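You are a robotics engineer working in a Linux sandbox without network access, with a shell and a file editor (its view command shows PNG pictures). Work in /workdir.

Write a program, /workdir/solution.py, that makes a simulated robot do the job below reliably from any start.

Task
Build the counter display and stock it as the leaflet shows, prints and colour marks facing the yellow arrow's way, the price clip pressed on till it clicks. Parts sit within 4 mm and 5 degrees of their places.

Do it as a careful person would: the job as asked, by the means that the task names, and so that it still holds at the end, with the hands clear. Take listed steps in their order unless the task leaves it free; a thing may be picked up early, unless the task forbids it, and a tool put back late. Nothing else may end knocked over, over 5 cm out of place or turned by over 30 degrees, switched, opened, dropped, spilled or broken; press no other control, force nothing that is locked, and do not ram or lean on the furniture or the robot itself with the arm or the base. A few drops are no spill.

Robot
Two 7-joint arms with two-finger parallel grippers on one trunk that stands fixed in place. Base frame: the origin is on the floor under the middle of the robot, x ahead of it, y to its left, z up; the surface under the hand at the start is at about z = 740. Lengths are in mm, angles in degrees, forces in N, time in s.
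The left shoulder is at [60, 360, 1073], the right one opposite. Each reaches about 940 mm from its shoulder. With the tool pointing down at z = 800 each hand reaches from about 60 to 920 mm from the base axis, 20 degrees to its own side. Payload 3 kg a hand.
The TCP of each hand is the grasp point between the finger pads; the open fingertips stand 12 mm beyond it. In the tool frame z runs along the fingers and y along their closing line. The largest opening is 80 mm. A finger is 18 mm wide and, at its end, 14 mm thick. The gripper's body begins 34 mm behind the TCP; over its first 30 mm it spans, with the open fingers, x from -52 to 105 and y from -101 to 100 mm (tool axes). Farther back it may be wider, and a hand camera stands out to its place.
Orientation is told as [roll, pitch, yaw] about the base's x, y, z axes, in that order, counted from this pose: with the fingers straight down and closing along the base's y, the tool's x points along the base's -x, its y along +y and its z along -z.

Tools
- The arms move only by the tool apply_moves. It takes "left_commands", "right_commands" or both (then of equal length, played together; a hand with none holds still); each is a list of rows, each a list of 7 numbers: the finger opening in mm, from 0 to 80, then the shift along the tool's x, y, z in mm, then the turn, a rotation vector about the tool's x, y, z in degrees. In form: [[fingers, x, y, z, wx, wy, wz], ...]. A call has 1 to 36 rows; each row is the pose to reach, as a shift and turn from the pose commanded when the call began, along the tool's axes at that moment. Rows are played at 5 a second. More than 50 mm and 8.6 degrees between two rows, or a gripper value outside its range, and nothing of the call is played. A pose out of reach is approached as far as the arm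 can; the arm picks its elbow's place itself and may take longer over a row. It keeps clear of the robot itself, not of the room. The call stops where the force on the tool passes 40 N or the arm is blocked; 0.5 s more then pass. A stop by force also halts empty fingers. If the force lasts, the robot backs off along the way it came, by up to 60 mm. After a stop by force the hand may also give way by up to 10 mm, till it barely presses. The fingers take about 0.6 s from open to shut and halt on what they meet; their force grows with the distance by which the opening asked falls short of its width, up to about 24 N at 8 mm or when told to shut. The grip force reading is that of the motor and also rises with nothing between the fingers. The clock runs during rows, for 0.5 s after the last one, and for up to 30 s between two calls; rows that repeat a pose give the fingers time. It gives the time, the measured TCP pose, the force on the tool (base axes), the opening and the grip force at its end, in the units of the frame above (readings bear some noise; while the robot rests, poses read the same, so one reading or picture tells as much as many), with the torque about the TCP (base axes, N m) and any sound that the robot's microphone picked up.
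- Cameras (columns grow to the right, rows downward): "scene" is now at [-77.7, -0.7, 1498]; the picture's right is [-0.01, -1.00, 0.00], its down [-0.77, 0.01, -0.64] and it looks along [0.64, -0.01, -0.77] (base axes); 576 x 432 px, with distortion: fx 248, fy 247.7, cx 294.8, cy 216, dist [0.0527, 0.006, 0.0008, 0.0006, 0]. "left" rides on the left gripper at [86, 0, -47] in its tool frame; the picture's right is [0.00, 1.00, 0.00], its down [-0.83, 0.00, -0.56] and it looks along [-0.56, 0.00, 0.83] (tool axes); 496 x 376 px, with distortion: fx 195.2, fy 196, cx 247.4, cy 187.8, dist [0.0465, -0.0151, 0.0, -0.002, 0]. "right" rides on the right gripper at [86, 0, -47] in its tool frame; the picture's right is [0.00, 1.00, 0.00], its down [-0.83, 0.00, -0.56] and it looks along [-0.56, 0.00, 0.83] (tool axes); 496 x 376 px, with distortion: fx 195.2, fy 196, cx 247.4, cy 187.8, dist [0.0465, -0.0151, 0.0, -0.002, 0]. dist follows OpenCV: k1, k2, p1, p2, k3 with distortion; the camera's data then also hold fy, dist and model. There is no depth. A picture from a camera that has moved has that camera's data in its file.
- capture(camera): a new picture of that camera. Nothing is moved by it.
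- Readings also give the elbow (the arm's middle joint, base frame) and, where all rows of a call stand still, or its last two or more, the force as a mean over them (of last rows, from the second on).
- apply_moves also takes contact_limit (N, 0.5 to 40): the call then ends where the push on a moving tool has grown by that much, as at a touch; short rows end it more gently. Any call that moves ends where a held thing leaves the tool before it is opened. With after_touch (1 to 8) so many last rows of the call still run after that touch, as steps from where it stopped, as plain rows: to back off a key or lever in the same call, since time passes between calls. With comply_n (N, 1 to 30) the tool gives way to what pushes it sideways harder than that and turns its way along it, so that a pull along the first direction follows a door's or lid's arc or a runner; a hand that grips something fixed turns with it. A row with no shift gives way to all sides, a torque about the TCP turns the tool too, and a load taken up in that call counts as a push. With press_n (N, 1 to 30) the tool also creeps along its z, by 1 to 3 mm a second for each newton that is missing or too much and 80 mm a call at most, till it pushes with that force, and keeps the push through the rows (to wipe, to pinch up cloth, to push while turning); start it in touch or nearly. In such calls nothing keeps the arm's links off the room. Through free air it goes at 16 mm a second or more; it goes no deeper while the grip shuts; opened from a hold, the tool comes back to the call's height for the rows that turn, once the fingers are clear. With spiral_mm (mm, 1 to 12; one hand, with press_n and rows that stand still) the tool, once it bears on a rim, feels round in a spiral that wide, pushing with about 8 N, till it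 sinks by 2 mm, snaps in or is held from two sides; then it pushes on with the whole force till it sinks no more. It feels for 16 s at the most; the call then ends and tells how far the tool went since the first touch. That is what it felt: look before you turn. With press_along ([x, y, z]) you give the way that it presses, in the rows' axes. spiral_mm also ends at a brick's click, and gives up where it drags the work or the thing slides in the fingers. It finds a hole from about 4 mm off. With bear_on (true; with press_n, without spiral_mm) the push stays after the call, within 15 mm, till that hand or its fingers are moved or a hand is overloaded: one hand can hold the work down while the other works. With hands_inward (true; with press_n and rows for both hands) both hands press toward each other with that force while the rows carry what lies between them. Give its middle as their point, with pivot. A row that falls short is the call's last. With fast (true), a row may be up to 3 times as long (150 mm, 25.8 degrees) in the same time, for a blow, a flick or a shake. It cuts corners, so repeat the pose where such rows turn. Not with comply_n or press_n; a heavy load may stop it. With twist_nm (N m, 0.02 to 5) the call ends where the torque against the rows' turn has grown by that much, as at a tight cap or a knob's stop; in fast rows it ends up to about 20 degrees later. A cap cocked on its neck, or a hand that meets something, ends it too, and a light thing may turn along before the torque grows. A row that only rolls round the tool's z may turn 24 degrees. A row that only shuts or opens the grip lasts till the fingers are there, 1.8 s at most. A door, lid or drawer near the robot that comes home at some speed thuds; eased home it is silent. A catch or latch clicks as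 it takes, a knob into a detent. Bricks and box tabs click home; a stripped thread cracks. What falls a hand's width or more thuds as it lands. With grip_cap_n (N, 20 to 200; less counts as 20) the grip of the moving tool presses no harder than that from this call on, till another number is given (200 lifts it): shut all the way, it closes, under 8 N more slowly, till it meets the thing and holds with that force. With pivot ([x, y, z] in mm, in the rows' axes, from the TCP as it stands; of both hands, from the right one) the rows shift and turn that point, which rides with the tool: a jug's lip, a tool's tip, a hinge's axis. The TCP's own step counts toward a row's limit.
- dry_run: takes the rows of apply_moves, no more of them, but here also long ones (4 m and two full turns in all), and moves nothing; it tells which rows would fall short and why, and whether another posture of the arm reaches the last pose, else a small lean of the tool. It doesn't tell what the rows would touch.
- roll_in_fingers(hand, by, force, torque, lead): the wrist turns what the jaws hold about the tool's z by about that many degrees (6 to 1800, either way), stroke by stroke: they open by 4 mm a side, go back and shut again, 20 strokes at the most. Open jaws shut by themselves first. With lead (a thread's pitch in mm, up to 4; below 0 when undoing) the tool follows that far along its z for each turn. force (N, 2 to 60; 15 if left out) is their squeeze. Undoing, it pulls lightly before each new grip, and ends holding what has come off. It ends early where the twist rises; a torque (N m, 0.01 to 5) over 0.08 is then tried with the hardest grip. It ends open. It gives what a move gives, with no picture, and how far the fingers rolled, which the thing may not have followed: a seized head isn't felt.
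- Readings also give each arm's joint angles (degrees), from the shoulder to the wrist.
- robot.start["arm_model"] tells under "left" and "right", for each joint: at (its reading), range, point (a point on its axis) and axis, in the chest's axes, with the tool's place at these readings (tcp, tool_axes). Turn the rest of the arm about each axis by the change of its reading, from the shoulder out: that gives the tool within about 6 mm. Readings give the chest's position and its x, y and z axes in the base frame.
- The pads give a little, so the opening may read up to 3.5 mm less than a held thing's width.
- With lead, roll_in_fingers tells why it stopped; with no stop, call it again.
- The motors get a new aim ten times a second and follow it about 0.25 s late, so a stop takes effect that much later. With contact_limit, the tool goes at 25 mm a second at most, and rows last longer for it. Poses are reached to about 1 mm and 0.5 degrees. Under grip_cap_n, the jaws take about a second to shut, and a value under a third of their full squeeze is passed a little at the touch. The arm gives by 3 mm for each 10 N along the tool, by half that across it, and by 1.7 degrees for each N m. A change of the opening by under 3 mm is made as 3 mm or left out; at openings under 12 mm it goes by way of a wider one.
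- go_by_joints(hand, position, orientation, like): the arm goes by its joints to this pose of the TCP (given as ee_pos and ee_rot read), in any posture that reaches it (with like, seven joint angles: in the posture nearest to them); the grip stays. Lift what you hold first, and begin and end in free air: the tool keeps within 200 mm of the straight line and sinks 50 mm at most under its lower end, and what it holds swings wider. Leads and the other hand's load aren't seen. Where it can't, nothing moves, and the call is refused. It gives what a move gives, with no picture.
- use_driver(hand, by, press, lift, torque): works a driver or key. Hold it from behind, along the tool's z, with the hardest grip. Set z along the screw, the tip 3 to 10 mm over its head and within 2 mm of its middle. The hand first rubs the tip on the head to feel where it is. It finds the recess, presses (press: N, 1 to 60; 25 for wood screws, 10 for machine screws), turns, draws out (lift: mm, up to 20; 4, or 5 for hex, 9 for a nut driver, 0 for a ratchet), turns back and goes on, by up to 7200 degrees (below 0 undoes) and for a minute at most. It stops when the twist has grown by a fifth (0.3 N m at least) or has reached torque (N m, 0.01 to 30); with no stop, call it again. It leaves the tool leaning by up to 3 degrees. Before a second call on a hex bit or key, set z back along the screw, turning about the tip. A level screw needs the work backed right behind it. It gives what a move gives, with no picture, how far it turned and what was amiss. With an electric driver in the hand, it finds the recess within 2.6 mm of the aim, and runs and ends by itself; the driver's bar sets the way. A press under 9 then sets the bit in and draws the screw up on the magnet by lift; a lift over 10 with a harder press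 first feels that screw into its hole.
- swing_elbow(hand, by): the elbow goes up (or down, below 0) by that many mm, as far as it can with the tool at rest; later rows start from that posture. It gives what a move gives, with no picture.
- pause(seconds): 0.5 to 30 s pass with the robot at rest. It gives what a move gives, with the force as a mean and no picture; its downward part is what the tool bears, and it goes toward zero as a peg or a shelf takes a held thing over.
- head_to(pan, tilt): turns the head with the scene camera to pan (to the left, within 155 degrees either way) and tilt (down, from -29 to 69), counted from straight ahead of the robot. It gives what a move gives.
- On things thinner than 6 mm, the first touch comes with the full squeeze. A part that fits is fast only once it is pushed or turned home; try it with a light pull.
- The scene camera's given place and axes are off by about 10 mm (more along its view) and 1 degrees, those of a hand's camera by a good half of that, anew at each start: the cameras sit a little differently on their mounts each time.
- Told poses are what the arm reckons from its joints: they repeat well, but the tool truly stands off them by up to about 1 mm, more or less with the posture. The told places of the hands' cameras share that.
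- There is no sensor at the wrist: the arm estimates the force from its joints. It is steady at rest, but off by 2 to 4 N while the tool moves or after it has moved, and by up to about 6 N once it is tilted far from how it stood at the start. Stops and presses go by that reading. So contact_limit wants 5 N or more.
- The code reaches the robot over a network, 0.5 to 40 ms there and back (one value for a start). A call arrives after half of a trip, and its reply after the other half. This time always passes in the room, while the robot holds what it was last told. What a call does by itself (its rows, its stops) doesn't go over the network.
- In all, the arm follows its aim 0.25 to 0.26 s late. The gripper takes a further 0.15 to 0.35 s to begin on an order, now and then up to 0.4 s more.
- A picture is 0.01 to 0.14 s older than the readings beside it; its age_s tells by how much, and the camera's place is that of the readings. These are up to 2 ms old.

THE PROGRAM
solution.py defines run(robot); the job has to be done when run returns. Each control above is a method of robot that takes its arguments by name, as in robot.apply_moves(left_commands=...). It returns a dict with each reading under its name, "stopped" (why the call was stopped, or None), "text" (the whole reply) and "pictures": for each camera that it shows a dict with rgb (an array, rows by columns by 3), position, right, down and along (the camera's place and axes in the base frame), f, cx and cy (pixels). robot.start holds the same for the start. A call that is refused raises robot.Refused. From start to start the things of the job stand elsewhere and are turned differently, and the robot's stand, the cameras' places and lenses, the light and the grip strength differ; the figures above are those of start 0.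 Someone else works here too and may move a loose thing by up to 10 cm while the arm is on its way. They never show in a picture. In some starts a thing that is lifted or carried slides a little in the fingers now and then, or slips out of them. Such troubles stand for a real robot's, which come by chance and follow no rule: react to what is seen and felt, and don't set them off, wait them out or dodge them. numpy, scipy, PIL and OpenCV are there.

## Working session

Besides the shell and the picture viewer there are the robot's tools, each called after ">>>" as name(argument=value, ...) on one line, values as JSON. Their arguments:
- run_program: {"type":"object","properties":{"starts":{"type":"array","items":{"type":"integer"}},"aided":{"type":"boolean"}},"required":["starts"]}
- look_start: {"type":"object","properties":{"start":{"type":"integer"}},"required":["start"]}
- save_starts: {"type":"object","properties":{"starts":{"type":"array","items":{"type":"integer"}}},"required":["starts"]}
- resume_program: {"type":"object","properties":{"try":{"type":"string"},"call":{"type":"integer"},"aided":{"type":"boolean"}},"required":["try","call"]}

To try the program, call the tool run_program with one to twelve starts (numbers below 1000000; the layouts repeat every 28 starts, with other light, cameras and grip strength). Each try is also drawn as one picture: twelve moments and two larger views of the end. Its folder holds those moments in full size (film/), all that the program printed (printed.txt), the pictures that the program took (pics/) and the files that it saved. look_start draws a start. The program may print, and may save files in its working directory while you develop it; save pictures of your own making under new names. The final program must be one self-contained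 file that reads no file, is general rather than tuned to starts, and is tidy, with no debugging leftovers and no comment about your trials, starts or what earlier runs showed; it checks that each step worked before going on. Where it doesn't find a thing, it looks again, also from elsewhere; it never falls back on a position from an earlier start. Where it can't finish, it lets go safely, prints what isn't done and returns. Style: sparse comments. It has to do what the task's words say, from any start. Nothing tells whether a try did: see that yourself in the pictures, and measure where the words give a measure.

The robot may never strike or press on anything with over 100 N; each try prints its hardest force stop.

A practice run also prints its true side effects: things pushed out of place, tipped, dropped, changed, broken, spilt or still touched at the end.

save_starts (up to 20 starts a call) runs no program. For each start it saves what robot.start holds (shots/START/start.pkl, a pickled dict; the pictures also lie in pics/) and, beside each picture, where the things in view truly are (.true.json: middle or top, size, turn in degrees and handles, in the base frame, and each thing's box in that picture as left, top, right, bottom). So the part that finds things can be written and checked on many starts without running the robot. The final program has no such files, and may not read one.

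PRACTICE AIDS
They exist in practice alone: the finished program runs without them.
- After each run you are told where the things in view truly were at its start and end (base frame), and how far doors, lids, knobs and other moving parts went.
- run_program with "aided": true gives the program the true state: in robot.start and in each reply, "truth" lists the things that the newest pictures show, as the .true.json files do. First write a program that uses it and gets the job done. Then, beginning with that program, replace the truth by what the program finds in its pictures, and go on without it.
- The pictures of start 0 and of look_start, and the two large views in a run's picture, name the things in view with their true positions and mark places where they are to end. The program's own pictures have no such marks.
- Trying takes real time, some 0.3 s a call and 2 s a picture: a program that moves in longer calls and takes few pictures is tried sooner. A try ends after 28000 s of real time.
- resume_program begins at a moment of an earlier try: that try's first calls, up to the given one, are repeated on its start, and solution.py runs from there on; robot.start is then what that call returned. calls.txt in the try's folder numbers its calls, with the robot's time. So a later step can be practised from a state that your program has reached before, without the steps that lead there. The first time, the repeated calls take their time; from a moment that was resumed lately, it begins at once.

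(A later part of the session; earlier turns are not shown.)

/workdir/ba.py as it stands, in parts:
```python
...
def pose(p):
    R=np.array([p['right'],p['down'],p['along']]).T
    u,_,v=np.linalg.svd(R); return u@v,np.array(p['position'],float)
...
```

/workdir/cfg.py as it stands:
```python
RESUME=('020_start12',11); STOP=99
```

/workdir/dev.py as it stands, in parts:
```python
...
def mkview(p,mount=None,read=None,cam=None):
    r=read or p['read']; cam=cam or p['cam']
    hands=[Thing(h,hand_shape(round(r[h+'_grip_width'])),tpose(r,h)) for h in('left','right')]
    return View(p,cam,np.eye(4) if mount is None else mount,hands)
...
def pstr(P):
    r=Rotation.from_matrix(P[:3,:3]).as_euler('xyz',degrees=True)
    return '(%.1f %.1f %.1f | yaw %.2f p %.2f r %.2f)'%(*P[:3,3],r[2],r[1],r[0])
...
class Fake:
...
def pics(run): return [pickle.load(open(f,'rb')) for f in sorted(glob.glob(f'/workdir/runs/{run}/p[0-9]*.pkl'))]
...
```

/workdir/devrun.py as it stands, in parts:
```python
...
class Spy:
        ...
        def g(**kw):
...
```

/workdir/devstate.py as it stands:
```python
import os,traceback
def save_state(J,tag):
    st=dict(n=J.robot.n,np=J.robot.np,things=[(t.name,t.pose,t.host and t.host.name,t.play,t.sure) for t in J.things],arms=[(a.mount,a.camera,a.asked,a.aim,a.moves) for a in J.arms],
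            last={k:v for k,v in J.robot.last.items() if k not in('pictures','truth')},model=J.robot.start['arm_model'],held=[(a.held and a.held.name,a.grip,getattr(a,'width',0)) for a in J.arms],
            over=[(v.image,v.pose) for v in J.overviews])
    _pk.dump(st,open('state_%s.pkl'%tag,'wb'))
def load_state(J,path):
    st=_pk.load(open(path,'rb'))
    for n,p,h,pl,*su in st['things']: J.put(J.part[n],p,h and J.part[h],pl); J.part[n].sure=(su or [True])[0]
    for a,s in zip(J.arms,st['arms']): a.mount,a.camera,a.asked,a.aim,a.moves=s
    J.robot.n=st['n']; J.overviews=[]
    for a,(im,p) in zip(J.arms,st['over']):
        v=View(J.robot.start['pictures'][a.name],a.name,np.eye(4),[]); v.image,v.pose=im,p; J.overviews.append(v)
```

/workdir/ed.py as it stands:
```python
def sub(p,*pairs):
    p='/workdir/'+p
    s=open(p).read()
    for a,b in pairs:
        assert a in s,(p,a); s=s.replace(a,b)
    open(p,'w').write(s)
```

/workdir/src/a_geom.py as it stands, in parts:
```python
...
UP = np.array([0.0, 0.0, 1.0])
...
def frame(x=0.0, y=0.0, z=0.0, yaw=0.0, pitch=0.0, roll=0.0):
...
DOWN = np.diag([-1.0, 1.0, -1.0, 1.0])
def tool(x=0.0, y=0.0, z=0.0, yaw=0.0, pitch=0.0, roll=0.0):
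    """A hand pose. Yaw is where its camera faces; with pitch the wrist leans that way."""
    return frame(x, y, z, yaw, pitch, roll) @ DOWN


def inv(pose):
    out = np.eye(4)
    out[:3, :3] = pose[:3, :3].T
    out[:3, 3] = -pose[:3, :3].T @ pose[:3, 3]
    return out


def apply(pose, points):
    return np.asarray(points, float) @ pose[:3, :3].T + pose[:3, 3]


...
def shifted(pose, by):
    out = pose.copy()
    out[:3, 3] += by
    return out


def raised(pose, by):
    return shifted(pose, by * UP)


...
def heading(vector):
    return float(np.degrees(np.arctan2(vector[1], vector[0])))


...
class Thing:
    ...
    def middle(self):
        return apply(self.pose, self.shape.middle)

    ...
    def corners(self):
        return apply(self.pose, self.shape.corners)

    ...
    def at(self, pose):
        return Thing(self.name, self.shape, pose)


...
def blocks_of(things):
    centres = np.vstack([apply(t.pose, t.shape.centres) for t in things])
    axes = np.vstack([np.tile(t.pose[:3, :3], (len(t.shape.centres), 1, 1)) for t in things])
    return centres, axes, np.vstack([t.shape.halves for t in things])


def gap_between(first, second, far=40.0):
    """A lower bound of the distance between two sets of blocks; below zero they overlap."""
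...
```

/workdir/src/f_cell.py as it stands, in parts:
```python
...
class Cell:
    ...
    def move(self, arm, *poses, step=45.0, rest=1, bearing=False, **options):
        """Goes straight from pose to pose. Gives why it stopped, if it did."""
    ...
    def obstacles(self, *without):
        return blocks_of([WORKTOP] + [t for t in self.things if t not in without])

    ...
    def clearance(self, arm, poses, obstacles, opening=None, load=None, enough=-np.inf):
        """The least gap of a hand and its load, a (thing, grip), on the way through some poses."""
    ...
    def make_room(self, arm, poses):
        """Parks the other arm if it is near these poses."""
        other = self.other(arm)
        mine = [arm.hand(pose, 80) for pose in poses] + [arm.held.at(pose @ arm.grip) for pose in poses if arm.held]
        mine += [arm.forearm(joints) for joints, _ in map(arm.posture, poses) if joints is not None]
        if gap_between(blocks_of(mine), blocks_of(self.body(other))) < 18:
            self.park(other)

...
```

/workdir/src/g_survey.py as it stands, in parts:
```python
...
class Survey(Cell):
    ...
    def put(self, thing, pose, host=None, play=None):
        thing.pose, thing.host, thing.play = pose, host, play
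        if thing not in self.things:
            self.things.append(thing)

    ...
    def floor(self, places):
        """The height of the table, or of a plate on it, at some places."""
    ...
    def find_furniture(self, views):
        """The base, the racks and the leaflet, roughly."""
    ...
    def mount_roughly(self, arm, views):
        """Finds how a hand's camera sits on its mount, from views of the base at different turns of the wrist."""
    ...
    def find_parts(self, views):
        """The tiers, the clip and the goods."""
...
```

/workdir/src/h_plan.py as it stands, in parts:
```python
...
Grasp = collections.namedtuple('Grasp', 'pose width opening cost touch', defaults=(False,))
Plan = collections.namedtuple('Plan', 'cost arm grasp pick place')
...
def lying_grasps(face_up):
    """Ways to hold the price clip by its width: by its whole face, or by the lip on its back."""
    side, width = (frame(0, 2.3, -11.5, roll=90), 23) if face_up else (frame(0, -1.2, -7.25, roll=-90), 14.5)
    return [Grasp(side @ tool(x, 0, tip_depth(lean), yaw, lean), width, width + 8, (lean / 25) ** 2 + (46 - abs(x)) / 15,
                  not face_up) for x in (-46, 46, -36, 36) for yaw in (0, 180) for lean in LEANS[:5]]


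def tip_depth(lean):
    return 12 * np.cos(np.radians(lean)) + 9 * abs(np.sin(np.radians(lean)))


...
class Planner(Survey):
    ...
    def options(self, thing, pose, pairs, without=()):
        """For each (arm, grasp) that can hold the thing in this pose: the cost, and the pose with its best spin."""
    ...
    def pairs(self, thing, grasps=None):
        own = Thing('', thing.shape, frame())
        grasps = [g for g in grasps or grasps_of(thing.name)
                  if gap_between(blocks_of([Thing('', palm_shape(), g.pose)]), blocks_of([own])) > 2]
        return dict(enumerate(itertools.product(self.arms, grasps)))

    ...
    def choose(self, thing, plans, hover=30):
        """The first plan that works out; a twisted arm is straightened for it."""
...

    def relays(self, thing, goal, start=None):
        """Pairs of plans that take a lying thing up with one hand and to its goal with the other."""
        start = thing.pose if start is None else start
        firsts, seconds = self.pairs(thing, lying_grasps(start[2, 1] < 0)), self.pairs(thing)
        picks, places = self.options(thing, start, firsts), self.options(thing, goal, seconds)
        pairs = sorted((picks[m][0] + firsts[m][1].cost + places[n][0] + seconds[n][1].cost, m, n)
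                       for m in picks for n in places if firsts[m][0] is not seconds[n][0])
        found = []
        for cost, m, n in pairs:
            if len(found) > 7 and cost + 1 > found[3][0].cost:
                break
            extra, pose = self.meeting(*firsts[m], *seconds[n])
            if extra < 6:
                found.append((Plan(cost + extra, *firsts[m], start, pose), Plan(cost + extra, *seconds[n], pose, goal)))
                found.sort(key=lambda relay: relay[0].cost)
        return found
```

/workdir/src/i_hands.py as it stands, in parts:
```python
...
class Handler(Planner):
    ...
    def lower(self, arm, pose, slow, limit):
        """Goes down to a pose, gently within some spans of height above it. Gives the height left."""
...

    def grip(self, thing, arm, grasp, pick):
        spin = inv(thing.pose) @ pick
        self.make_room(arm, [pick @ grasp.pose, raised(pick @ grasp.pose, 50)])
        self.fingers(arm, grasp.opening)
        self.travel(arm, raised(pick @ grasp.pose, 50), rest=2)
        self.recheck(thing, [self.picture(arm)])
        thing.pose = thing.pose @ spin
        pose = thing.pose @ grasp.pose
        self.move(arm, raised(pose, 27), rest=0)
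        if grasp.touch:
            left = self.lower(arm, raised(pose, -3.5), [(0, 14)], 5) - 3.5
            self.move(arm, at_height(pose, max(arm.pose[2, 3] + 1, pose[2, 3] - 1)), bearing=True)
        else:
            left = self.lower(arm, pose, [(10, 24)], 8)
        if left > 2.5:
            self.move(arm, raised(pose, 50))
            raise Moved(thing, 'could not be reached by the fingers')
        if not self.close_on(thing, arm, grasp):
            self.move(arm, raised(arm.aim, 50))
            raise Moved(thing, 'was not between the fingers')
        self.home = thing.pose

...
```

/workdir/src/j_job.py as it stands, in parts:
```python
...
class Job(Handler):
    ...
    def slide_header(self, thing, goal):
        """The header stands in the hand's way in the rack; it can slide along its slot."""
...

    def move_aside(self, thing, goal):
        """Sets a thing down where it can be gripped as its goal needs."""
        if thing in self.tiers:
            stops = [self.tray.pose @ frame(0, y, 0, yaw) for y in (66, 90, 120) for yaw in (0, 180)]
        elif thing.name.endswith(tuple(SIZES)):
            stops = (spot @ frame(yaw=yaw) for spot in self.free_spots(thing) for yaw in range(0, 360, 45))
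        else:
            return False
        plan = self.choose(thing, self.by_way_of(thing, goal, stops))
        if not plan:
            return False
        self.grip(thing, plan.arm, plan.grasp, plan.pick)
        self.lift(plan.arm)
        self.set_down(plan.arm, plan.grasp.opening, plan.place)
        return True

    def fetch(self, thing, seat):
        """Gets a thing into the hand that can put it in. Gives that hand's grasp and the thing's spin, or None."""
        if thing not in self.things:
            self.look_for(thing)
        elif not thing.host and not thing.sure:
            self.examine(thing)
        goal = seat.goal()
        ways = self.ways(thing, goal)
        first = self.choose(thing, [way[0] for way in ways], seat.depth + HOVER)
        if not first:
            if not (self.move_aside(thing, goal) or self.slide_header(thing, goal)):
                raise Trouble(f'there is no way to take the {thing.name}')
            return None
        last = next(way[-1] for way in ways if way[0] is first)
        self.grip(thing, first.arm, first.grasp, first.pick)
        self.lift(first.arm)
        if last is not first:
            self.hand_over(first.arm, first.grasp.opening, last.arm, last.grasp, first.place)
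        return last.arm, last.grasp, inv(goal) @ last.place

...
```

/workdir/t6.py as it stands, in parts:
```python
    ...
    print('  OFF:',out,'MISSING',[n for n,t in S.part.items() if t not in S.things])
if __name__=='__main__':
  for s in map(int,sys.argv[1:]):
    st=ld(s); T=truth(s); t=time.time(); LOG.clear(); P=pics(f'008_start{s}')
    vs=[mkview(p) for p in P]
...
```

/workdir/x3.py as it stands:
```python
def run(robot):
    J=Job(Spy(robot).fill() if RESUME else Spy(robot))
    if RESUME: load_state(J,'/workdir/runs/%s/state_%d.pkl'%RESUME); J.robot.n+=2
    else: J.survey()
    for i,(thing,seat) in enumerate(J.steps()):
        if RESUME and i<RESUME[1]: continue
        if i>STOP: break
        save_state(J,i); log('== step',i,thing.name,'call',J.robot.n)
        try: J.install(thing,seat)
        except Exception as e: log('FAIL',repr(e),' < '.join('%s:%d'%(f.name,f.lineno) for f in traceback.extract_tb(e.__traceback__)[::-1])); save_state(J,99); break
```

```bash
cd /workdir; cat > t13.py <<'E'
from t6 import *
import os
def surveyed(s):
    f=f'/tmp/sv{s}.pkl'; st=ld(s); S=Job(Fake(st))
    if not os.path.exists(f):
        P=pics(f'008_start{s}'); vs=[mkview(p) for p in P]
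        S.find_furniture(vs[:2]); S.mount_roughly(S.left,vs[2:5]); S.mount_roughly(S.right,vs[7:10])
        for v in vs: v.pose=v.told@(S.left if v.camera=='left' else S.right).mount
        S.find_parts(vs); pickle.dump([(t.name,t.pose,t.host and t.host.name,t.play) for t in S.things],open(f,'wb'))
    for n,p,h,pl in pickle.load(open(f,'rb')): S.put(S.part[n],p,h and S.part[h],pl)
    return S
if __name__=='__main__':
  for s in (3,10,17):
    S=surveyed(s); c=S.clip; goal=S.base.pose@frame(0,-108.6,39)
    firsts,seconds=S.pairs(c,lying_grasps(c.pose[2,1]<0)),S.pairs(c)
    picks,places=S.options(c,c.pose,firsts),S.options(c,goal,seconds)
    print(s,len(firsts),len(picks),len(seconds),len(places),pstr(c.pose))
    ob=S.obstacles(c)
    print([round(S.clearance(a,[c.pose@g.pose],ob,g.opening)) for a,g in list(firsts.values())[:40]])
    print([(firsts[m][0].name[0],round(picks[m][0],1)) for m in picks],{seconds[n][0].name for n in places})
E
python t13.py
```

```text
3 80 0 132 80 (446.9 209.2 754.3 | yaw 176.57 p 0.00 r 90.00)
[-6, -11, -9, -17, -8, -6, -9, -11, -8, -17, -6, -11, -11, -19, -19, -6, -11, -11, -19, -19, -6, -11, -10, -19, -9, -6, -10, -11, -9, -19, -6, -11, -11, -19, -19, -6, -11, -11, -19, -19]
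[] {'right', 'left'}
10 80 0 132 69 (292.8 272.1 745.3 | yaw 4.99 p 0.00 r 90.00)
[-3, -1, -2, -13, 0, -3, -2, -1, 0, -13, -15, -8, -22, -7, -34, -15, -22, -8, -34, -7, -4, -10, -4, -21, -4, -4, -4, -10, -4, -21, -18, -12, -27, -8, -29, -18, -27, -12, -29, -8]
[] {'right', 'left'}
17 80 0 132 80 (515.3 239.7 754.3 | yaw -169.51 p 0.00 r -90.00)
[-43, -42, -45, -41, -46, -43, -45, -42, -46, -41, -35, -34, -36, -33, -38, -35, -36, -34, -38, -33, -42, -41, -44, -40, -45, -42, -44, -41, -45, -40, -36, -35, -37, -34, -38, -36, -37, -35, -38, -34]
[] {'right', 'left'}
```

```bash
cd /workdir; python - <<'E'
from ed import sub
sub('src/h_plan.py',("""def tip_depth(lean):""",'''def pressing_grasps(face_up):
    """Ways to set both fingertips on the lying price clip."""
    top = frame(0, -5.3, -7.25, roll=90) if face_up else frame(0, 5.3, -7.25, roll=-90)
    return [Grasp(top @ tool(x, 0, 0, yaw, lean) @ frame(-9 * np.sign(lean), 0, -12), 30, 30, (lean / 25) ** 2 + abs(x) / 30)
            for x in (0, -25, 25) for yaw in (90, -90) for lean in (0, 10, -10, 22, -22)]


def tip_depth(lean):'''),
("""        return found
""",'''        return found

    def drags(self, thing, goal):
        """Plans that draw the lying clip over the top it lies on, to where it can be taken up."""
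        pairs = self.pairs(thing, pressing_grasps(thing.pose[2, 1] < 0))
        starts, obstacles = self.options(thing, thing.pose, pairs), self.obstacles(thing)
        turns = [side + turn for side in (0, 180) for turn in (0, 6, -6, 14, -14, 30, -30, 60, -60, 90)]

        def gap(shift):
            return gap_between(blocks_of([thing.at(shifted(thing.pose, shift + 4 * UP))]), obstacles)

        plans = []
        for far in range(30, 200, 15):
            for turn in turns:
                way = frame(yaw=heading(thing.pose[:, 0]) + turn)[:3, 0]
                levels = self.floor(np.array([thing.middle[:2], (thing.middle + (far + 25) * way)[:2]]))
                if np.ptp(levels) or min(gap(d * way) for d in range(far, 0, -8)) < min(2, gap(0) - 0.5):
                    continue
                end = shifted(thing.pose, far * way)
                relays = self.relays(thing, goal, end, 1)
                for n, (cost, _) in self.options(thing, end, {n: pairs[n] for n in starts if relays}).items():
                    arm, grasp = pairs[n]
                    if self.clearance(arm, [thing.pose @ grasp.pose, end @ grasp.pose], obstacles, grasp.opening) > 2:
                        plans.append(Plan(starts[n][0] + cost + grasp.cost + 2 * relays[0][0].cost + far / 60,
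                                          arm, grasp, thing.pose, end))
            if len({plan.place.tobytes() for plan in plans}) > 5:
                break
        return sorted(plans, key=lambda plan: plan.cost)
'''),
("def relays(self, thing, goal, start=None):","def relays(self, thing, goal, start=None, count=8):"),
("""        picks, places = self.options(thing, start, firsts), self.options(thing, goal, seconds)
""","""        picks = self.options(thing, start, firsts)
        places = self.options(thing, goal, seconds) if picks else {}
"""),
("if len(found) > 7 and cost + 1 > found[3][0].cost:","if len(found) >= count and cost + 2 > found[count // 2][0].cost:"))
E
cat > t14.py <<'E'
from t13 import *
for s in (3,10,17):
    S=surveyed(s); c=S.clip; goal=S.base.pose@frame(0,-108.6,39)
    if s==3:
        for g in pressing_grasps(False)[:10]: print(round(apply(c.pose@g.pose,[[x,0,12] for x in(-9,9)])[:,2].min()-c.corners[:,2].max(),1),end=' ')
    t=time.time(); D=S.drags(c,goal); print(s,len(D),'%.0fs'%(time.time()-t))
    for p in D[:2]: print('  %.1f'%p.cost,p.arm.name,pstr(p.pick@p.grasp.pose@DOWN),'to',pstr(inv(S.rack.pose)@p.place))
    if D:
        t=time.time(); R=S.relays(c,goal,D[0].place); print(len(R),'%.0fs'%(time.time()-t))
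        for a,b in R[:3]: print(' %.1f'%a.cost,a.arm.name,a.grasp.pose[:3,3],pstr(a.pick@a.grasp.pose@DOWN),'meet',pstr(a.place@a.grasp.pose@DOWN),pstr(a.place@b.grasp.pose@DOWN),'take',pstr(b.grasp.pose@DOWN))
E
time python t14.py
```

```text
0.0 -3.1 -3.1 -6.7 -6.7 0.0 -3.1 -3.1 -6.7 -6.7 3 92 4s
  10.7 left (445.8 191.0 769.9 | yaw -93.43 p 10.00 r 0.00) to (101.3 -120.8 5.3 | yaw 170.12 p 0.00 r 90.00)
  10.8 left (470.8 189.5 769.9 | yaw -93.43 p 10.00 r 0.00) to (101.3 -120.8 5.3 | yaw 170.12 p 0.00 r 90.00)
10 1s
 3.7 left [-46.    12.72  -7.25] (582.3 203.2 767.1 | yaw 176.57 p -15.00 r 0.00) meet (542.0 29.5 1013.9 | yaw -10.02 p -10.55 r -45.99) (580.5 1.3 1008.6 | yaw 169.98 p -10.55 r -45.99) take (0.0 0.0 -2.0 | yaw 180.00 p -15.00 r 0.00)
 4.2 left [-46.    13.69  -7.25] (582.3 203.2 768.0 | yaw 176.57 p -30.00 r 0.00) meet (547.0 29.8 1029.5 | yaw -0.00 p 0.00 r -45.00) (580.0 1.4 1008.6 | yaw 157.79 p -20.70 r -40.89) take (0.0 0.0 -2.0 | yaw 180.00 p 0.00 r 0.00)
 4.5 left [-46.    12.72  -7.25] (582.3 203.2 767.1 | yaw 176.57 p -15.00 r 0.00) meet (542.0 29.5 1013.9 | yaw -10.02 p -10.55 r -45.99) (580.5 1.3 1008.6 | yaw -10.02 p 10.55 r 45.99) take (0.0 0.0 -2.0 | yaw 0.00 p 15.00 r 0.00)
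10 37 5s
  17.0 right (292.1 279.4 762.6 | yaw 94.99 p 0.00 r 0.00) to (-132.6 -161.8 -3.7 | yaw -5.03 p 0.00 r 90.00)
  17.0 right (292.1 279.4 762.6 | yaw 94.99 p 0.00 r 0.00) to (-132.5 -158.7 -3.7 | yaw -5.03 p 0.00 r 90.00)
15 1s
 6.3 right [-46.    10.8   -7.25] (216.9 269.6 756.1 | yaw 4.99 p 0.00 r 0.00) meet (623.7 -14.2 996.9 | yaw 177.79 p -20.70 r -40.89) (579.5 -1.5 1008.8 | yaw -160.00 p 0.00 r 45.00) take (0.0 0.0 -2.0 | yaw 0.00 p 30.00 r 0.00)
 7.9 right [-46.    12.72  -7.25] (216.9 269.6 758.1 | yaw 4.99 p -15.00 r 0.00) meet (612.4 -35.6 1006.1 | yaw 159.80 p -21.47 r -44.85) (579.0 -1.2 1008.7 | yaw 171.30 p 9.78 r 47.97) take (0.0 0.0 -2.0 | yaw 0.00 p 30.00 r 0.00)
 8.0 right [-46.    12.72  -7.25] (216.9 269.6 758.1 | yaw -175.01 p 15.00 r 0.00) meet (618.0 -29.5 1013.9 | yaw -10.02 p 10.55 r 45.99) (579.5 -1.3 1008.6 | yaw 169.98 p 10.55 r 45.99) take (0.0 0.0 -2.0 | yaw 0.00 p 15.00 r 0.00)
17 0 2s
real	0m13.240s
user	0m13.284s
sys	0m0.068s
```

```bash
cd /workdir; python - <<'E'
from ed import sub
sub('src/h_plan.py',("frame(-9 * np.sign(lean), 0, -12)","frame(9 * np.sign(lean), 0, -12)"),
("if len({plan.place.tobytes() for plan in plans}) > 5:","if plans and min(plan.cost for plan in plans) < 7 + far / 30:"))
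E
cat >> t14.py <<'E'
pairs=S.pairs(c,pressing_grasps(True)); ob=S.obstacles(c)
print([round(S.clearance(a,[c.pose@g.pose],ob,g.opening)) for a,g in list(pairs.values())[:30]])
print(S.options(c,c.pose,pairs).keys())
for d in (0,30,60,90,105): print(d,[round(gap_between(blocks_of([c.at(shifted(c.pose,d*frame(yaw=heading(c.pose[:,0])+180+t)[:3,0]+4*UP))]),ob),1) for t in (0,6,-6)],len(S.relays(c,goal,shifted(c.pose,d*S.rack.pose[:3,0]),1)))
E
time python t14.py
```

```text
0.0 0.0 0.0 0.0 0.0 0.0 0.0 0.0 0.0 0.0 3 56 7s
  11.8 left (471.8 207.2 773.0 | yaw -93.43 p 10.00 r 0.00) to (116.2 -121.8 5.3 | yaw 170.12 p 0.00 r 90.00)
  11.9 left (471.8 207.2 773.0 | yaw -93.43 p 10.00 r 0.00) to (101.3 -120.8 5.3 | yaw 170.12 p 0.00 r 90.00)
12 1s
 3.6 left [-46.    12.72  -7.25] (597.3 203.9 767.1 | yaw 176.57 p -15.00 r 0.00) meet (542.0 29.5 1013.9 | yaw -10.02 p -10.55 r -45.99) (580.5 1.3 1008.6 | yaw 169.98 p -10.55 r -45.99) take (0.0 0.0 -2.0 | yaw 180.00 p -15.00 r 0.00)
 4.1 left [-46.    13.69  -7.25] (597.3 203.9 768.0 | yaw 176.57 p -30.00 r 0.00) meet (547.0 29.8 1029.5 | yaw -0.00 p 0.00 r -45.00) (580.0 1.4 1008.6 | yaw 157.79 p -20.70 r -40.89) take (0.0 0.0 -2.0 | yaw 180.00 p 0.00 r 0.00)
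 4.4 left [-46.    12.72  -7.25] (597.3 203.9 767.1 | yaw 176.57 p -15.00 r 0.00) meet (542.0 29.5 1013.9 | yaw -10.02 p -10.55 r -45.99) (580.5 1.3 1008.6 | yaw -10.02 p 10.55 r 45.99) take (0.0 0.0 -2.0 | yaw 0.00 p 15.00 r 0.00)
10 601 31s
  16.9 right (292.1 279.4 762.6 | yaw 94.99 p 0.00 r 0.00) to (61.7 -175.8 -3.7 | yaw -5.03 p 0.00 r 90.00)
  17.0 right (292.1 279.4 762.6 | yaw 94.99 p 0.00 r 0.00) to (-132.6 -161.8 -3.7 | yaw -5.03 p 0.00 r 90.00)
15 1s
 5.0 left [46.   12.72 -7.25] (502.3 297.7 758.1 | yaw -175.01 p -15.00 r 0.00) meet (618.0 29.5 1013.9 | yaw -169.98 p -10.55 r 45.99) (579.5 1.3 1008.6 | yaw 10.02 p -10.55 r 45.99) take (0.0 0.0 -2.0 | yaw 0.00 p -15.00 r 0.00)
 5.0 left [46.   12.72 -7.25] (502.3 297.7 758.1 | yaw 4.99 p 15.00 r -0.00) meet (618.0 29.5 1013.9 | yaw 10.02 p 10.55 r -45.99) (579.5 1.3 1008.6 | yaw 10.02 p -10.55 r 45.99) take (0.0 0.0 -2.0 | yaw 0.00 p -15.00 r 0.00)
 5.4 left [46.   10.8  -7.25] (502.3 297.7 756.1 | yaw -175.01 p 0.00 r 0.00) meet (623.7 14.2 996.9 | yaw -177.79 p -20.70 r 40.89) (579.5 1.5 1008.8 | yaw 160.00 p 0.00 r -45.00) take (0.0 0.0 -2.0 | yaw 180.00 p 30.00 r 0.00)
17 2 2s
  12.3 left (537.3 258.0 773.0 | yaw 100.49 p -10.00 r 0.00) to (119.6 -78.6 5.3 | yaw -174.37 p 0.00 r -90.00)
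  12.5 left (537.3 258.0 773.0 | yaw 100.49 p -10.00 r 0.00) to (104.6 -78.5 5.3 | yaw -174.37 p 0.00 r -90.00)
9 1s
 2.9 left [-46.   -11.62 -11.5 ] (648.2 266.4 765.9 | yaw 10.49 p 15.00 r 0.00) meet (617.2 31.6 1010.1 | yaw 10.02 p 10.55 r -45.99) (579.5 1.3 1008.6 | yaw 10.02 p -10.55 r 45.99) take (0.0 0.0 -2.0 | yaw 180.00 p -15.00 r 0.00)
 3.2 left [-46.   -11.62 -11.5 ] (648.2 266.4 765.9 | yaw -169.51 p -15.00 r -0.00) meet (617.2 31.6 1010.1 | yaw -169.98 p -10.55 r 45.99) (579.5 1.3 1008.6 | yaw 10.02 p -10.55 r 45.99) take (0.0 0.0 -2.0 | yaw 180.00 p -15.00 r 0.00)
 3.7 left [-46.   -12.59 -11.5 ] (648.2 266.4 766.9 | yaw 10.49 p 30.00 r 0.00) meet (613.5 32.1 1025.8 | yaw -0.00 p 0.00 r -45.00) (580.0 1.4 1008.6 | yaw 22.21 p -20.70 r 40.89) take (0.0 0.0 -2.0 | yaw 180.00 p 0.00 r 0.00)
[-11, -11, -19, -6, -31, -6, -4, -6, -13, -6, -13, -10, -20, 1, -29, 1, -1, 5, -14, 1, -9, -13, -16, -9, -28, -7, -4, -9, -10, -9]
dict_keys([17, 47])
0 [np.float64(2.6), np.float64(2.6), np.float64(2.6)] 0
30 [np.float64(2.6), np.float64(-0.5), np.float64(4.0)] 0
60 [np.float64(2.6), np.float64(-3.5), np.float64(4.0)] 0
90 [np.float64(4.0), np.float64(-0.8), np.float64(4.0)] 1
105 [np.float64(4.0), np.float64(-2.4), np.float64(3.9)] 1
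real	0m43.967s
user	0m44.098s
sys	0m0.064s
```

```bash
cd /workdir; python - <<'E'
from ed import sub
sub('src/i_hands.py',("""    def grip(self, thing, arm, grasp, pick):
        spin =""",'''    def approach(self, thing, arm, grasp, pick):
        """Brings the open fingers just over a thing, by a last look at it. Gives the pose of the grasp."""
        spin ='''),("""        self.move(arm, raised(pose, 27), rest=0)
        if grasp.touch:""","""        self.move(arm, raised(pose, 27), rest=0)
        return pose

    def grip(self, thing, arm, grasp, pick):
        pose = self.approach(thing, arm, grasp, pick)
        if grasp.touch:"""))
sub('src/j_job.py',("""    def move_aside(self, thing, goal):
""",'''    def draw_out(self, thing, goal):
        """Draws the lying clip with the fingertips to where there is room to grip it."""
        plan = thing is self.clip and thing.pose[2, 2] < 0.7 and self.choose(thing, self.drags(thing, goal))
        if not plan:
            return False
        arm = plan.arm
        self.make_room(arm, [plan.place @ plan.grasp.pose])
        pose = self.approach(thing, arm, plan.grasp, plan.pick)
        shift = plan.place[:3, 3] - plan.pick[:3, 3]
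        if abs(self.lower(arm, raised(pose, -7), [(0, 12)], 6) - 7) < 3:
            pressed = raised(arm.pose, -2.5)
            self.move(arm, pressed, bearing=True)
            self.move(arm, shifted(pressed, shift), step=5, bearing=True, contact_limit=15)
            thing.pose = shifted(thing.pose, (arm.pose - pressed)[:3, 3] * [1, 1, 0])
        self.move(arm, raised(arm.aim, 50), step=12)
        thing.sure = False
        return True

    def move_aside(self, thing, goal):
'''),("if not (self.move_aside(thing, goal) or self.slide_header(thing, goal)):","if not any(remedy(thing, goal) for remedy in (self.move_aside, self.draw_out, self.slide_header)):"))
E
echo "RESUME=None; STOP=0" > cfg.py; python build.py cfg.py devstate.py x3.py
```

```text
2192 lines
```

>>> run_program(starts=[3,17])

```text
start 3: the program ran to its end; ended at 248 s after 155 calls; force stops 1, the hardest at 40 N; side effects: none; picture: runs/022_start3/film.png
truly, at the start (base frame, mm): display base middle [432.0, 21.0, 758.0], turned -89.0 degrees; stepped wing middle [416.0, 392.0, 849.0], turned -83.0 degrees; stepped wing middle [420.0, 358.0, 849.0], turned -83.0 degrees; back brace middle [427.0, 288.0, 777.0], turned 7.0 degrees; header card middle [423.0, 323.0, 799.0], turned 7.0 degrees; round topper middle [354.0, 224.0, 785.0], turned 7.0 degrees; lip balm tier middle [512.0, -260.0, 762.0], turned -90.0 degrees; lip balm carton middle [318.0, -260.0, 785.0], turned -90.0 degrees; lip balm carton middle [318.0, -148.0, 785.0], turned -90.0 degrees; lip balm carton middle [364.0, -460.0, 751.0], turned 173.0 degrees; serum tier middle [578.0, -260.0, 762.0], turned -90.0 degrees; serum bottle middle [318.0, -316.0, 788.0], turned -90.0 degrees; serum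 bottle middle [376.0, -293.0, 788.0], turned -90.0 degrees; serum bottle middle [318.0, -204.0, 788.0], turned -90.0 degrees; cream tier middle [446.0, -260.0, 762.0], turned -90.0 degrees; cream carton middle [289.0, -433.0, 782.0], turned 84.0 degrees
truly, at the end (base frame, mm): display base middle [432.0, 23.0, 758.0], turned -90.0 degrees; stepped wing middle [416.0, 393.0, 849.0], turned -83.0 degrees; stepped wing middle [420.0, 358.0, 849.0], turned -83.0 degrees; back brace middle [427.0, 288.0, 777.0], turned 7.0 degrees; header card middle [423.0, 323.0, 799.0], turned 7.0 degrees; round topper middle [354.0, 224.0, 785.0], turned 7.0 degrees; lip balm tier middle [512.0, -260.0, 762.0], turned -90.0 degrees; lip balm carton middle [318.0, -260.0, 785.0], turned -90.0 degrees; lip balm carton middle [318.0, -148.0, 785.0], turned -90.0 degrees; lip balm carton middle [364.0, -460.0, 751.0], turned 173.0 degrees; serum tier middle [578.0, -260.0, 762.0], turned -90.0 degrees; serum bottle middle [318.0, -316.0, 788.0], turned -90.0 degrees; serum bottle middle [376.0, -293.0, 788.0], turned -90.0 degrees; serum bottle middle [318.0, -204.0, 788.0], turned -90.0 degrees; cream tier middle [446.0, -260.0, 762.0], turned -90.0 degrees; cream carton middle [289.0, -433.0, 782.0], turned 84.0 degrees
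solution.py:2048: UserWarning: Gimbal lock detected. Setting third angle to zero since it is not possible to uniquely determine all angles.
  plan = thing is self.clip and thing.pose[2, 2] < 0.7 and self.choose(thing, self.drags(thing, goal))

start 17: the program ran to its end; ended at 125 s after 80 calls; force stops 0; side effects: none; picture: runs/022_start17/film.png
truly, at the start (base frame, mm): display base middle [513.0, 35.0, 758.0], turned -88.0 degrees; stepped wing middle [474.0, 385.0, 849.0], turned -85.0 degrees; stepped wing middle [477.0, 350.0, 849.0], turned -85.0 degrees; back brace middle [482.0, 280.0, 777.0], turned 5.0 degrees; header card middle [480.0, 315.0, 799.0], turned 5.0 degrees; round topper middle [407.0, 218.0, 785.0], turned 5.0 degrees; lip balm tier middle [562.0, -249.0, 762.0], turned -89.0 degrees; lip balm carton middle [368.0, -252.0, 785.0], turned -89.0 degrees; lip balm carton middle [366.0, -140.0, 785.0], turned -89.0 degrees; lip balm carton middle [354.0, -428.0, 776.0], turned 91.0 degrees; serum tier middle [628.0, -247.0, 762.0], turned -89.0 degrees; serum bottle middle [369.0, -308.0, 788.0], turned -89.0 degrees; serum bottle middle [427.0, -284.0, 788.0], turned -89.0 degrees; serum bottle middle [367.0, -196.0, 788.0], turned -89.0 degrees; cream tier middle [496.0, -250.0, 762.0], turned -89.0 degrees; cream carton middle [426.0, -431.0, 782.0], turned 9.0 degrees
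truly, at the end (base frame, mm): display base middle [513.0, 35.0, 758.0], turned -88.0 degrees; stepped wing middle [475.0, 385.0, 849.0], turned -85.0 degrees; stepped wing middle [478.0, 350.0, 849.0], turned -85.0 degrees; back brace middle [484.0, 280.0, 777.0], turned 5.0 degrees; header card middle [481.0, 315.0, 799.0], turned 5.0 degrees; round topper middle [409.0, 219.0, 785.0], turned 5.0 degrees; lip balm tier middle [562.0, -249.0, 762.0], turned -89.0 degrees; lip balm carton middle [368.0, -252.0, 785.0], turned -89.0 degrees; lip balm carton middle [366.0, -140.0, 785.0], turned -89.0 degrees; lip balm carton middle [354.0, -428.0, 776.0], turned 91.0 degrees; serum tier middle [628.0, -247.0, 762.0], turned -89.0 degrees; serum bottle middle [369.0, -308.0, 788.0], turned -89.0 degrees; serum bottle middle [427.0, -284.0, 788.0], turned -89.0 degrees; serum bottle middle [367.0, -196.0, 788.0], turned -89.0 degrees; cream tier middle [496.0, -250.0, 762.0], turned -89.0 degrees; cream carton middle [426.0, -431.0, 782.0], turned 9.0 degrees
```

```bash
cd /workdir; sed -n '/== step 0/,$p' runs/022_start3/log.txt | grep -v "dry every" | cut -c1-170 | sed -E 's/  +/ /g'; echo; sed -n '/== step 0/,$p' runs/022_start17/log.txt | grep -v "dry every"| cut -c1-170| sed -E 's/  +/ /g'
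```

```text
== step 0 clip call 47
#49 apply r t78 n14 [469.3, -440.0, 1130.9] [0.0, 0.0, 0.2] w 80.0 F [0.1, 1.1, 0.8] 
 plan clip left 11.7 (-25.0 18.7 -0.5 | -90.0 80.0 -180.0) of 56
#51 apply l t79 n2 [470.1, 439.9, 1130.1] [0.2, 0.1, -0.2] w 29.5 F [0.5, 0.1, -1.1] 
#53 apply l t85 n27 [471.9, 207.5, 822.8] [-93.3, 10.1, 0.0] w 29.5 F [1.5, -0.3, 0.0] 
#54 capture left -> p013
 recheck clip 0.90 [-0.3 0. 1.7 0. 0.1 0. ]
 search clip [(2337, 0.91), (660, 0.47), (158, 0.2), (0, 0.06)]
#55 apply l t86 n1 [472.6, 208.6, 799.8] [-93.3, 10.2, 0.1] w 29.5 F [0.2, -0.5, -1.0] 
#56 apply l t89 n15 [472.6, 208.7, 773.4] [-93.2, 10.1, 0.0] w 29.5 F [1.1, -1.4, 0.5] {'contact_limit': 6} stopped in row 10 (left hand): the force on the tool changed
#57 apply l t90 n2 [472.9, 208.9, 773.2] [-93.3, 10.0, 0.1] w 29.5 F [0.0, -2.4, 5.6] 
#58 apply l t92 n23 [505.6, 210.5, 773.3] [-93.2, 10.1, 0.0] w 29.5 F [2.3, -1.4, 4.0] {'contact_limit': 15} stopped in row 9 (left hand): the force on the tool changed 
#59 apply l t94 n6 [505.2, 211.2, 820.7] [-93.2, 10.1, 0.0] w 29.5 F [0.2, -1.6, -2.1] 
#60 apply l t96 n2 [505.2, 211.1, 820.7] [-93.3, 10.1, 0.0] w 79.6 F [0.4, -1.6, -2.1] 
#62 apply l t99 n14 [471.9, 202.7, 845.4] [-15.2, -0.9, 0.0] w 79.6 F [2.4, -0.5, -1.6] 
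#63 capture left -> p014
 search clip [(2552, 0.86), (2551, 0.86), (1068, 0.58), (1068, 0.58)]
 found clip 2552 0.36 0.86 (475.0 212.7 754.3 | 176.6 0.0 90.0)
 turns clip [1311, 1108]
 plan clip left 10.0 (-25.0 17.3 -7.2 | 0.0 90.0 -90.0) of 180
#65 apply l t107 n2 [471.9, 202.7, 845.4] [-15.2, -0.9, 0.0] w 29.5 F [2.3, -0.5, -1.7] 
#67 apply l t110 n12 [499.3, 203.8, 821.3] [-93.2, 0.0, -0.1] w 29.5 F [-0.4, 1.2, -1.8] 
#68 capture left -> p015
 recheck clip 0.87 [-0.1 0. 1. 0. 0.1 0. ]
 search clip [(2524, 0.87), (1504, 0.67), (205, 0.23), (4, 0.03)]
#69 apply l t111 n1 [499.5, 205.1, 798.9] [-93.2, 0.0, -0.1] w 29.5 F [1.0, -0.1, -1.2] 
#70 apply l t114 n15 [500.1, 204.9, 772.1] [-93.2, 0.0, 0.0] w 29.5 F [1.5, 0.2, -0.2] {'contact_limit': 6} stopped in row 11 (left hand): the force on the tool changed
#71 apply l t115 n2 [499.9, 204.9, 772.1] [-93.2, 0.0, 0.0] w 29.5 F [2.1, 0.1, 4.1] 
#72 apply l t116 n16 [504.2, 204.5, 772.1] [-93.2, 0.0, 0.0] w 29.5 F [0.1, -1.1, -0.6] {'contact_limit': 15} stopped in row 3 (left hand): the force on the tool passed i
#73 apply l t117 n6 [504.4, 204.1, 821.6] [-93.2, 0.0, -0.1] w 29.5 F [1.5, -1.1, -1.3] 
#74 apply l t119 n2 [504.5, 204.0, 821.6] [-93.2, 0.0, 0.0] w 80.0 F [1.5, -1.0, -1.3] 
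#76 apply l t122 n12 [470.5, 204.3, 845.3] [-15.1, -1.1, -0.1] w 80.0 F [1.9, 1.0, -1.5] 
#77 capture left -> p016
 search clip [(2852, 0.86), (2852, 0.86), (910, 0.54), (910, 0.54)]
 found clip 2852 0.38 0.86 (478.6 212.1 754.3 | 176.8 0.0 90.0)
 turns clip [1299, 1087]
 plan clip left 9.9 (-25.0 17.3 -7.2 | 0.0 90.0 -90.0) of 191
#79 apply l t131 n2 [470.5, 204.3, 845.3] [-15.1, -1.1, -0.1] w 30.4 F [1.9, 1.2, -1.5] 
#81 apply l t134 n12 [502.6, 203.5, 822.7] [-93.1, 0.2, 0.1] w 30.4 F [2.0, -1.3, 0.7] 
#82 capture left -> p017
 recheck clip 0.85 [-0.5 0. 1.3 0. -0. -0. ]
 search clip [(2570, 0.85), (1435, 0.63), (286, 0.26), (10, 0.04)]
#83 apply l t135 n1 [503.1, 204.6, 798.2] [-93.1, 0.2, 0.1] w 30.4 F [0.1, -0.7, 0.1] 
#84 apply l t138 n15 [503.9, 204.3, 772.1] [-93.5, -0.1, 0.1] w 30.4 F [1.0, -1.3, -1.2] {'contact_limit': 6} stopped in row 12 (left hand): the force on the tool changed
#85 apply l t139 n2 [504.0, 204.3, 772.0] [-93.5, -0.1, 0.0] w 30.6 F [-0.1, -0.7, 4.0] 
#86 apply l t140 n17 [511.8, 205.4, 772.0] [-93.4, -0.1, 0.0] w 30.4 F [1.4, 0.7, 3.1] {'contact_limit': 15} stopped in row 4 (left hand): the force on the tool changed 
#87 apply l t142 n6 [511.9, 204.7, 819.4] [-93.5, -0.1, 0.1] w 30.4 F [1.7, 0.4, -1.6] 
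#88 apply l t144 n2 [512.0, 204.6, 819.4] [-93.5, -0.1, 0.1] w 79.5 F [1.7, 0.5, -1.7] 
#90 apply l t147 n12 [477.7, 205.9, 845.4] [-15.0, -0.8, 0.1] w 79.5 F [1.7, -1.1, -2.6] 
#91 capture left -> p018
 search clip [(2730, 0.84), (2723, 0.84), (882, 0.53), (880, 0.53)]
 found clip 2730 0.38 0.84 (485.9 213.0 754.3 | 176.8 0.0 90.0)
 turns clip [1310, 1086]
 plan clip left 9.3 (-0.0 18.7 -0.5 | -90.0 80.0 -180.0) of 186
#93 apply l t154 n2 [477.7, 205.9, 845.4] [-15.0, -0.8, 0.1] w 30.1 F [1.8, -1.0, -2.5] 
#95 apply l t157 n14 [486.1, 211.9, 822.7] [-93.0, 10.1, 0.1] w 30.1 F [0.6, 0.5, -1.4] 
#96 capture left -> p019
 recheck clip 0.86 [-0.3 0. 0.7 0. -0. -0. ]
 search clip [(2107, 0.86), (1187, 0.67), (195, 0.22), (1, 0.03)]
#97 apply l t158 n1 [486.4, 212.9, 800.8] [-93.0, 10.1, 0.1] w 30.1 F [2.3, -1.1, 0.3] 
#98 apply l t161 n15 [485.8, 213.3, 773.5] [-92.9, 10.1, 0.1] w 30.1 F [0.5, 0.2, 0.3] {'contact_limit': 6} stopped in row 11 (left hand): the force on the tool changed
#99 apply l t162 n2 [485.9, 213.2, 773.3] [-92.9, 10.0, 0.1] w 30.1 F [-0.5, 0.8, 5.1] 
#100 apply l t164 n13 [502.9, 213.0, 773.4] [-93.3, 9.8, 0.0] w 30.1 F [0.1, -0.4, 3.4] {'contact_limit': 15} stopped in row 5 (left hand): the force on the tool changed 
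#101 apply l t165 n6 [502.3, 214.2, 821.0] [-93.3, 9.8, 0.0] w 30.1 F [2.4, -0.3, -1.8] 
#102 apply l t167 n2 [502.3, 214.2, 821.0] [-93.3, 9.9, 0.0] w 80.0 F [2.4, -0.3, -2.0] 
#104 apply l t170 n14 [494.8, 203.6, 845.0] [-15.0, -0.8, 0.0] w 80.0 F [1.4, 0.5, -0.8] 
#105 capture left -> p020
 search clip [(2505, 0.85), (2505, 0.85), (861, 0.5), (860, 0.5)]
 found clip 2506 0.40 0.85 (501.1 213.5 754.3 | 176.6 0.0 90.0)
 turns clip [1394, 1188]
 plan clip left 4.7 (-46.0 13.7 -7.2 | 30.0 0.0 -90.0) of 8
#107 apply l t173 n2 [494.8, 203.6, 845.0] [-15.0, -0.8, 0.0] w 22.5 F [1.4, 0.5, -0.8] 
#109 apply l t178 n25 [539.7, 203.7, 879.8] [-163.2, -26.6, -0.3] w 22.5 F [-0.4, 0.0, 0.9] 
#110 apply l t181 n9 [547.0, 203.0, 818.4] [176.8, -29.9, -0.1] w 22.5 F [1.1, 0.0, 1.6] 
#111 capture left -> p021
 recheck clip 0.71 [-1.2 0. 0.1 0. -0. -0. ]
 search clip [(1458, 0.71), (921, 0.63), (866, 0.6), (815, 0.48)]
#112 apply l t182 n1 [547.9, 203.5, 795.1] [176.8, -29.9, -0.1] w 22.5 F [1.0, -0.2, -0.2] 
#113 apply l t185 n15 [547.7, 203.7, 764.5] [176.8, -29.9, -0.1] w 22.5 F [3.2, 0.0, 0.8] {'contact_limit': 5} 
#114 apply l t186 n2 [547.6, 203.6, 766.6] [176.8, -29.9, -0.1] w 22.5 F [1.8, 0.0, 1.0] 
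#115 apply l t188 n2 [547.6, 203.5, 766.8] [176.8, -29.9, -0.1] w 14.2 F [2.5, -0.3, 1.0] 
#116 apply l t189 n4 [547.6, 203.2, 781.0] [176.8, -29.9, -0.1] w 14.2 F [-0.8, 0.2, 1.6] {'contact_limit': 20} 
#118 apply l t197 n36 [547.3, 55.2, 1034.1] [-28.0, -4.8, -38.1] w 14.2 F [2.2, 2.1, 0.8] 
#119 apply l t199 n10 [546.6, 29.1, 1029.1] [-0.2, 0.3, -45.0] w 14.2 F [1.7, 0.1, -0.3] 
#120 apply r t201 n2 [469.7, -440.1, 1130.5] [0.1, 0.0, 0.1] w 25.8 F [-0.8, 2.6, 1.3] 
#122 apply r t207 n27 [575.5, -41.2, 1041.7] [152.2, -20.2, -39.5] w 25.8 F [-0.4, 4.0, -0.1] 
#123 apply r t208 n3 [579.1, -26.4, 1037.4] [157.7, -20.7, -40.9] w 25.8 F [0.6, 3.9, -0.6] 
#124 capture right -> p022
#125 capture left -> p023
 sight clip [-0.8 -0.1 1.5 2.4 -0.9 -1.2] clip 0.65/160
 taker sees [ 1.2 0.1 0.6 -0.1 -0.2 -0.2] (np.float64(0.6018513323257024), 96)
#126 apply r t209 n1 [583.1, -16.2, 1027.7] [158.0, -20.1, -38.1] w 25.8 F [-0.1, 3.5, 1.6] 
#127 apply r t211 n8 [582.0, 1.3, 1008.8] [158.0, -20.1, -38.1] w 25.8 F [-1.1, 3.1, -0.2] {'contact_limit': 6} 
#128 apply r t213 n2 [582.0, 1.4, 1008.7] [158.0, -20.1, -38.1] w 10.2 F [-1.1, 3.1, -0.4] 
#129 apply l t214 n2 [546.6, 29.2, 1029.2] [-0.2, 0.3, -44.9] w 22.1 F [1.8, 2.1, 0.7] 
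#130 apply l t215 n5 [547.1, 64.7, 1063.6] [0.0, 0.2, -44.9] w 22.1 F [1.8, -0.8, -0.5] 
#132 apply l t218 n10 [469.3, 440.1, 1130.3] [0.0, -0.1, -0.1] w 22.1 F [1.8, 0.1, -0.7] 
#134 apply r t222 n18 [321.9, 19.3, 817.7] [90.3, 0.2, 0.0] w 10.2 F [1.3, 1.2, -0.4] 
#135 apply l t225 n2 [469.7, 440.3, 1130.0] [0.0, -0.1, -0.1] w 80.0 F [0.6, 0.8, -1.1] 
#137 apply l t230 n23 [466.9, 117.6, 917.6] [-144.0, -34.6, 0.1] w 80.0 F [0.5, 0.9, 2.4] 
#138 apply l t231 n3 [466.7, 103.3, 908.6] [-149.8, -36.0, -0.3] w 80.0 F [1.8, 0.7, 1.5] 
#139 capture left -> p024
#140 capture right -> p025
 sight clip [ 2. 0.8 -0.2 -0.7 0.4 -0.1] clip 0.74/170 base 0.59/1338
#141 apply r t232 n1 [321.4, 20.6, 806.9] [90.3, -0.3, -0.5] w 10.0 F [0.8, 0.7, 0.1] 
#142 apply r t235 n10 [321.7, 21.1, 792.2] [90.2, -0.3, -0.5] w 10.0 F [0.7, 1.9, 0.6] {'contact_limit': 8} 
#143 apply r t236 n4 [323.9, 20.9, 791.7] [90.3, -0.3, -0.5] w 10.0 F [0.9, 1.4, 0.0] 
#144 apply r t238 n7 [324.4, 21.3, 778.3] [90.3, -0.2, -0.5] w 10.0 F [2.0, 2.4, 2.6] {'contact_limit': 8} stopped in row 7 (right hand): the force on the tool changed
#145 pause r t239 n0 [324.3, 21.3, 778.3] [90.3, -0.2, -0.5] w 10.0 F [2.1, 2.4, 2.1] {'seconds': 0.5} 
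 lowered clip left 2.2
#146 apply r t240 n2 [324.4, 21.4, 778.1] [90.2, -0.1, -0.5] w 10.0 F [1.6, 1.9, 5.9] 
#147 apply r t241 n2 [324.6, 21.7, 778.0] [90.2, -0.1, -0.6] w 10.0 F [0.6, 0.8, 11.3] 
#148 apply r t242 n2 [324.8, 21.9, 777.5] [90.2, -0.3, -0.6] w 10.0 F [-0.2, -0.9, 16.4] 
#149 apply r t243 n2 [324.5, 21.7, 776.6] [90.2, -0.1, -0.6] w 10.0 F [-0.4, -2.2, 19.9] heard: snap
#150 apply r t244 n2 [324.6, 21.7, 776.8] [90.2, -0.1, -0.5] w 10.0 F [2.6, 2.7, 0.7] 
#151 capture right -> p026
#152 apply r t245 n2 [324.5, 21.6, 776.8] [90.2, -0.1, -0.5] w 26.1 F [2.5, 2.6, 0.6] 
#153 apply r t246 n2 [323.7, 21.4, 798.3] [90.2, -0.1, -0.5] w 26.1 F [2.0, 2.6, 0.9] {'contact_limit': 12} 
#154 apply r t248 n3 [323.6, 21.6, 826.6] [90.2, -0.1, -0.5] w 26.1 F [0.9, 1.2, 1.5] 
#155 capture right -> p027
 placed clip 0.80/99
 sits clip [0.1 0.6 0.5 0. 0.1 0.2]

== step 0 clip call 49
#51 apply l t70 n10 [489.5, 236.9, 872.9] [30.0, -0.9, -0.2] w 79.9 F [0.1, 0.5, -0.4] 
#52 capture left -> p013
 search clip [(1824, 0.71), (1759, 0.69), (1530, 0.58), (1524, 0.58)]
 found clip 1825 0.53 0.71 (510.9 263.1 754.3 | 10.5 0.0 -90.0)
 turns clip [1357, 1334]
#54 apply l t76 n23 [563.1, 246.6, 956.2] [-112.7, -10.0, 0.2] w 79.9 F [-0.9, 1.5, -0.7] 
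#55 apply l t80 n15 [597.9, 251.9, 891.0] [-180.0, -14.1, -0.1] w 79.9 F [-1.0, 0.9, -1.6] 
#56 capture left -> p014
 search clip [(2161, 0.6), (2156, 0.6), (1897, 0.51), (1831, 0.51)]
 found clip 2162 0.48 0.60 (511.0 262.8 754.3 | 10.4 0.0 -90.0)
 turns clip [1919, 1891]
#58 apply l t86 n23 [544.2, 246.6, 955.9] [-37.5, -6.4, 0.1] w 79.9 F [-1.7, 0.2, -0.3] 
#59 apply l t91 n20 [508.3, 244.1, 845.2] [59.9, -0.9, 0.0] w 79.9 F [-0.9, -0.3, -0.7] 
#60 capture left -> p015
 search clip [(4013, 0.61), (3996, 0.6), (3897, 0.57), (3867, 0.57)]
 found clip 4014 0.47 0.61 (510.9 263.0 754.3 | 10.5 0.0 -90.0)
 turns clip [3690, 3620]
#62 apply r t97 n14 [469.9, -439.8, 1130.1] [0.0, 0.1, 0.0] w 79.9 F [-1.2, 0.8, -1.2] 
 plan clip left 12.3 (-25.0 -18.7 -14.0 | -90.0 80.0 0.0) of 2
#64 apply l t99 n2 [508.3, 244.0, 845.3] [59.9, -0.9, -0.1] w 29.7 F [-1.6, -0.7, -0.1] 
#66 apply l t101 n9 [536.9, 259.1, 823.1] [100.4, -10.1, 0.0] w 29.7 F [-0.1, -1.4, -1.7] 
#67 capture left -> p016
 recheck clip 0.67 [ 0.5 0. -0.1 0. 0.1 0. ]
 search clip [(2111, 0.68), (2108, 0.68), (2061, 0.67), (2060, 0.67)]
#68 apply l t102 n1 [536.7, 258.8, 800.0] [100.4, -10.0, 0.0] w 29.7 F [-0.8, -1.9, -0.8] 
#69 apply l t105 n15 [537.1, 258.2, 774.0] [100.4, -10.1, -0.1] w 29.5 F [0.1, -0.4, -0.3] {'contact_limit': 6} stopped in row 13 (left hand): the force on the tool chang
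#70 apply l t106 n2 [537.0, 258.1, 773.7] [100.4, -9.9, -0.1] w 29.5 F [0.4, -2.0, 5.3] 
#71 apply l t107 n20 [542.1, 257.5, 773.2] [100.4, -10.0, -0.2] w 29.5 F [2.1, -0.6, 0.9] {'contact_limit': 15} stopped in row 3 (left hand): the force on the tool change
#72 apply l t109 n6 [541.9, 259.2, 820.8] [100.4, -10.0, 0.0] w 29.7 F [-0.7, 0.0, -1.9] 
#73 apply l t111 n2 [541.9, 259.3, 820.8] [100.4, -10.1, 0.0] w 79.9 F [-0.9, 0.0, -1.9] 
#75 apply l t116 n19 [493.8, 236.9, 872.1] [30.0, -1.0, 0.0] w 79.9 F [-0.6, 0.3, 1.7] 
#76 capture left -> p017
 search clip [(1826, 0.69), (1800, 0.7), (1490, 0.57), (1466, 0.57)]
 found clip 1827 0.54 0.69 (513.2 265.5 754.3 | 10.6 0.0 -90.0)
 turns clip [1390, 1365]
#78 apply l t121 n23 [540.5, 238.3, 937.7] [-112.6, -9.2, 0.0] w 79.9 F [0.0, 1.6, -0.6] 
#79 apply l t125 n17 [567.1, 240.5, 863.2] [165.0, -14.1, 0.0] w 79.9 F [-1.7, -0.1, 0.1] 
#80 capture left -> p018
 search clip [(2141, 0.53), (2130, 0.53), (1608, 0.43), (1593, 0.43)]
 found clip 2142 0.50 0.53 (513.5 265.2 754.3 | 10.6 0.0 -90.0)
 turns clip [2428, 2359]
FAIL Trouble('there is no way to take the clip') fetch:2091 < install:2111 < run:2190
```

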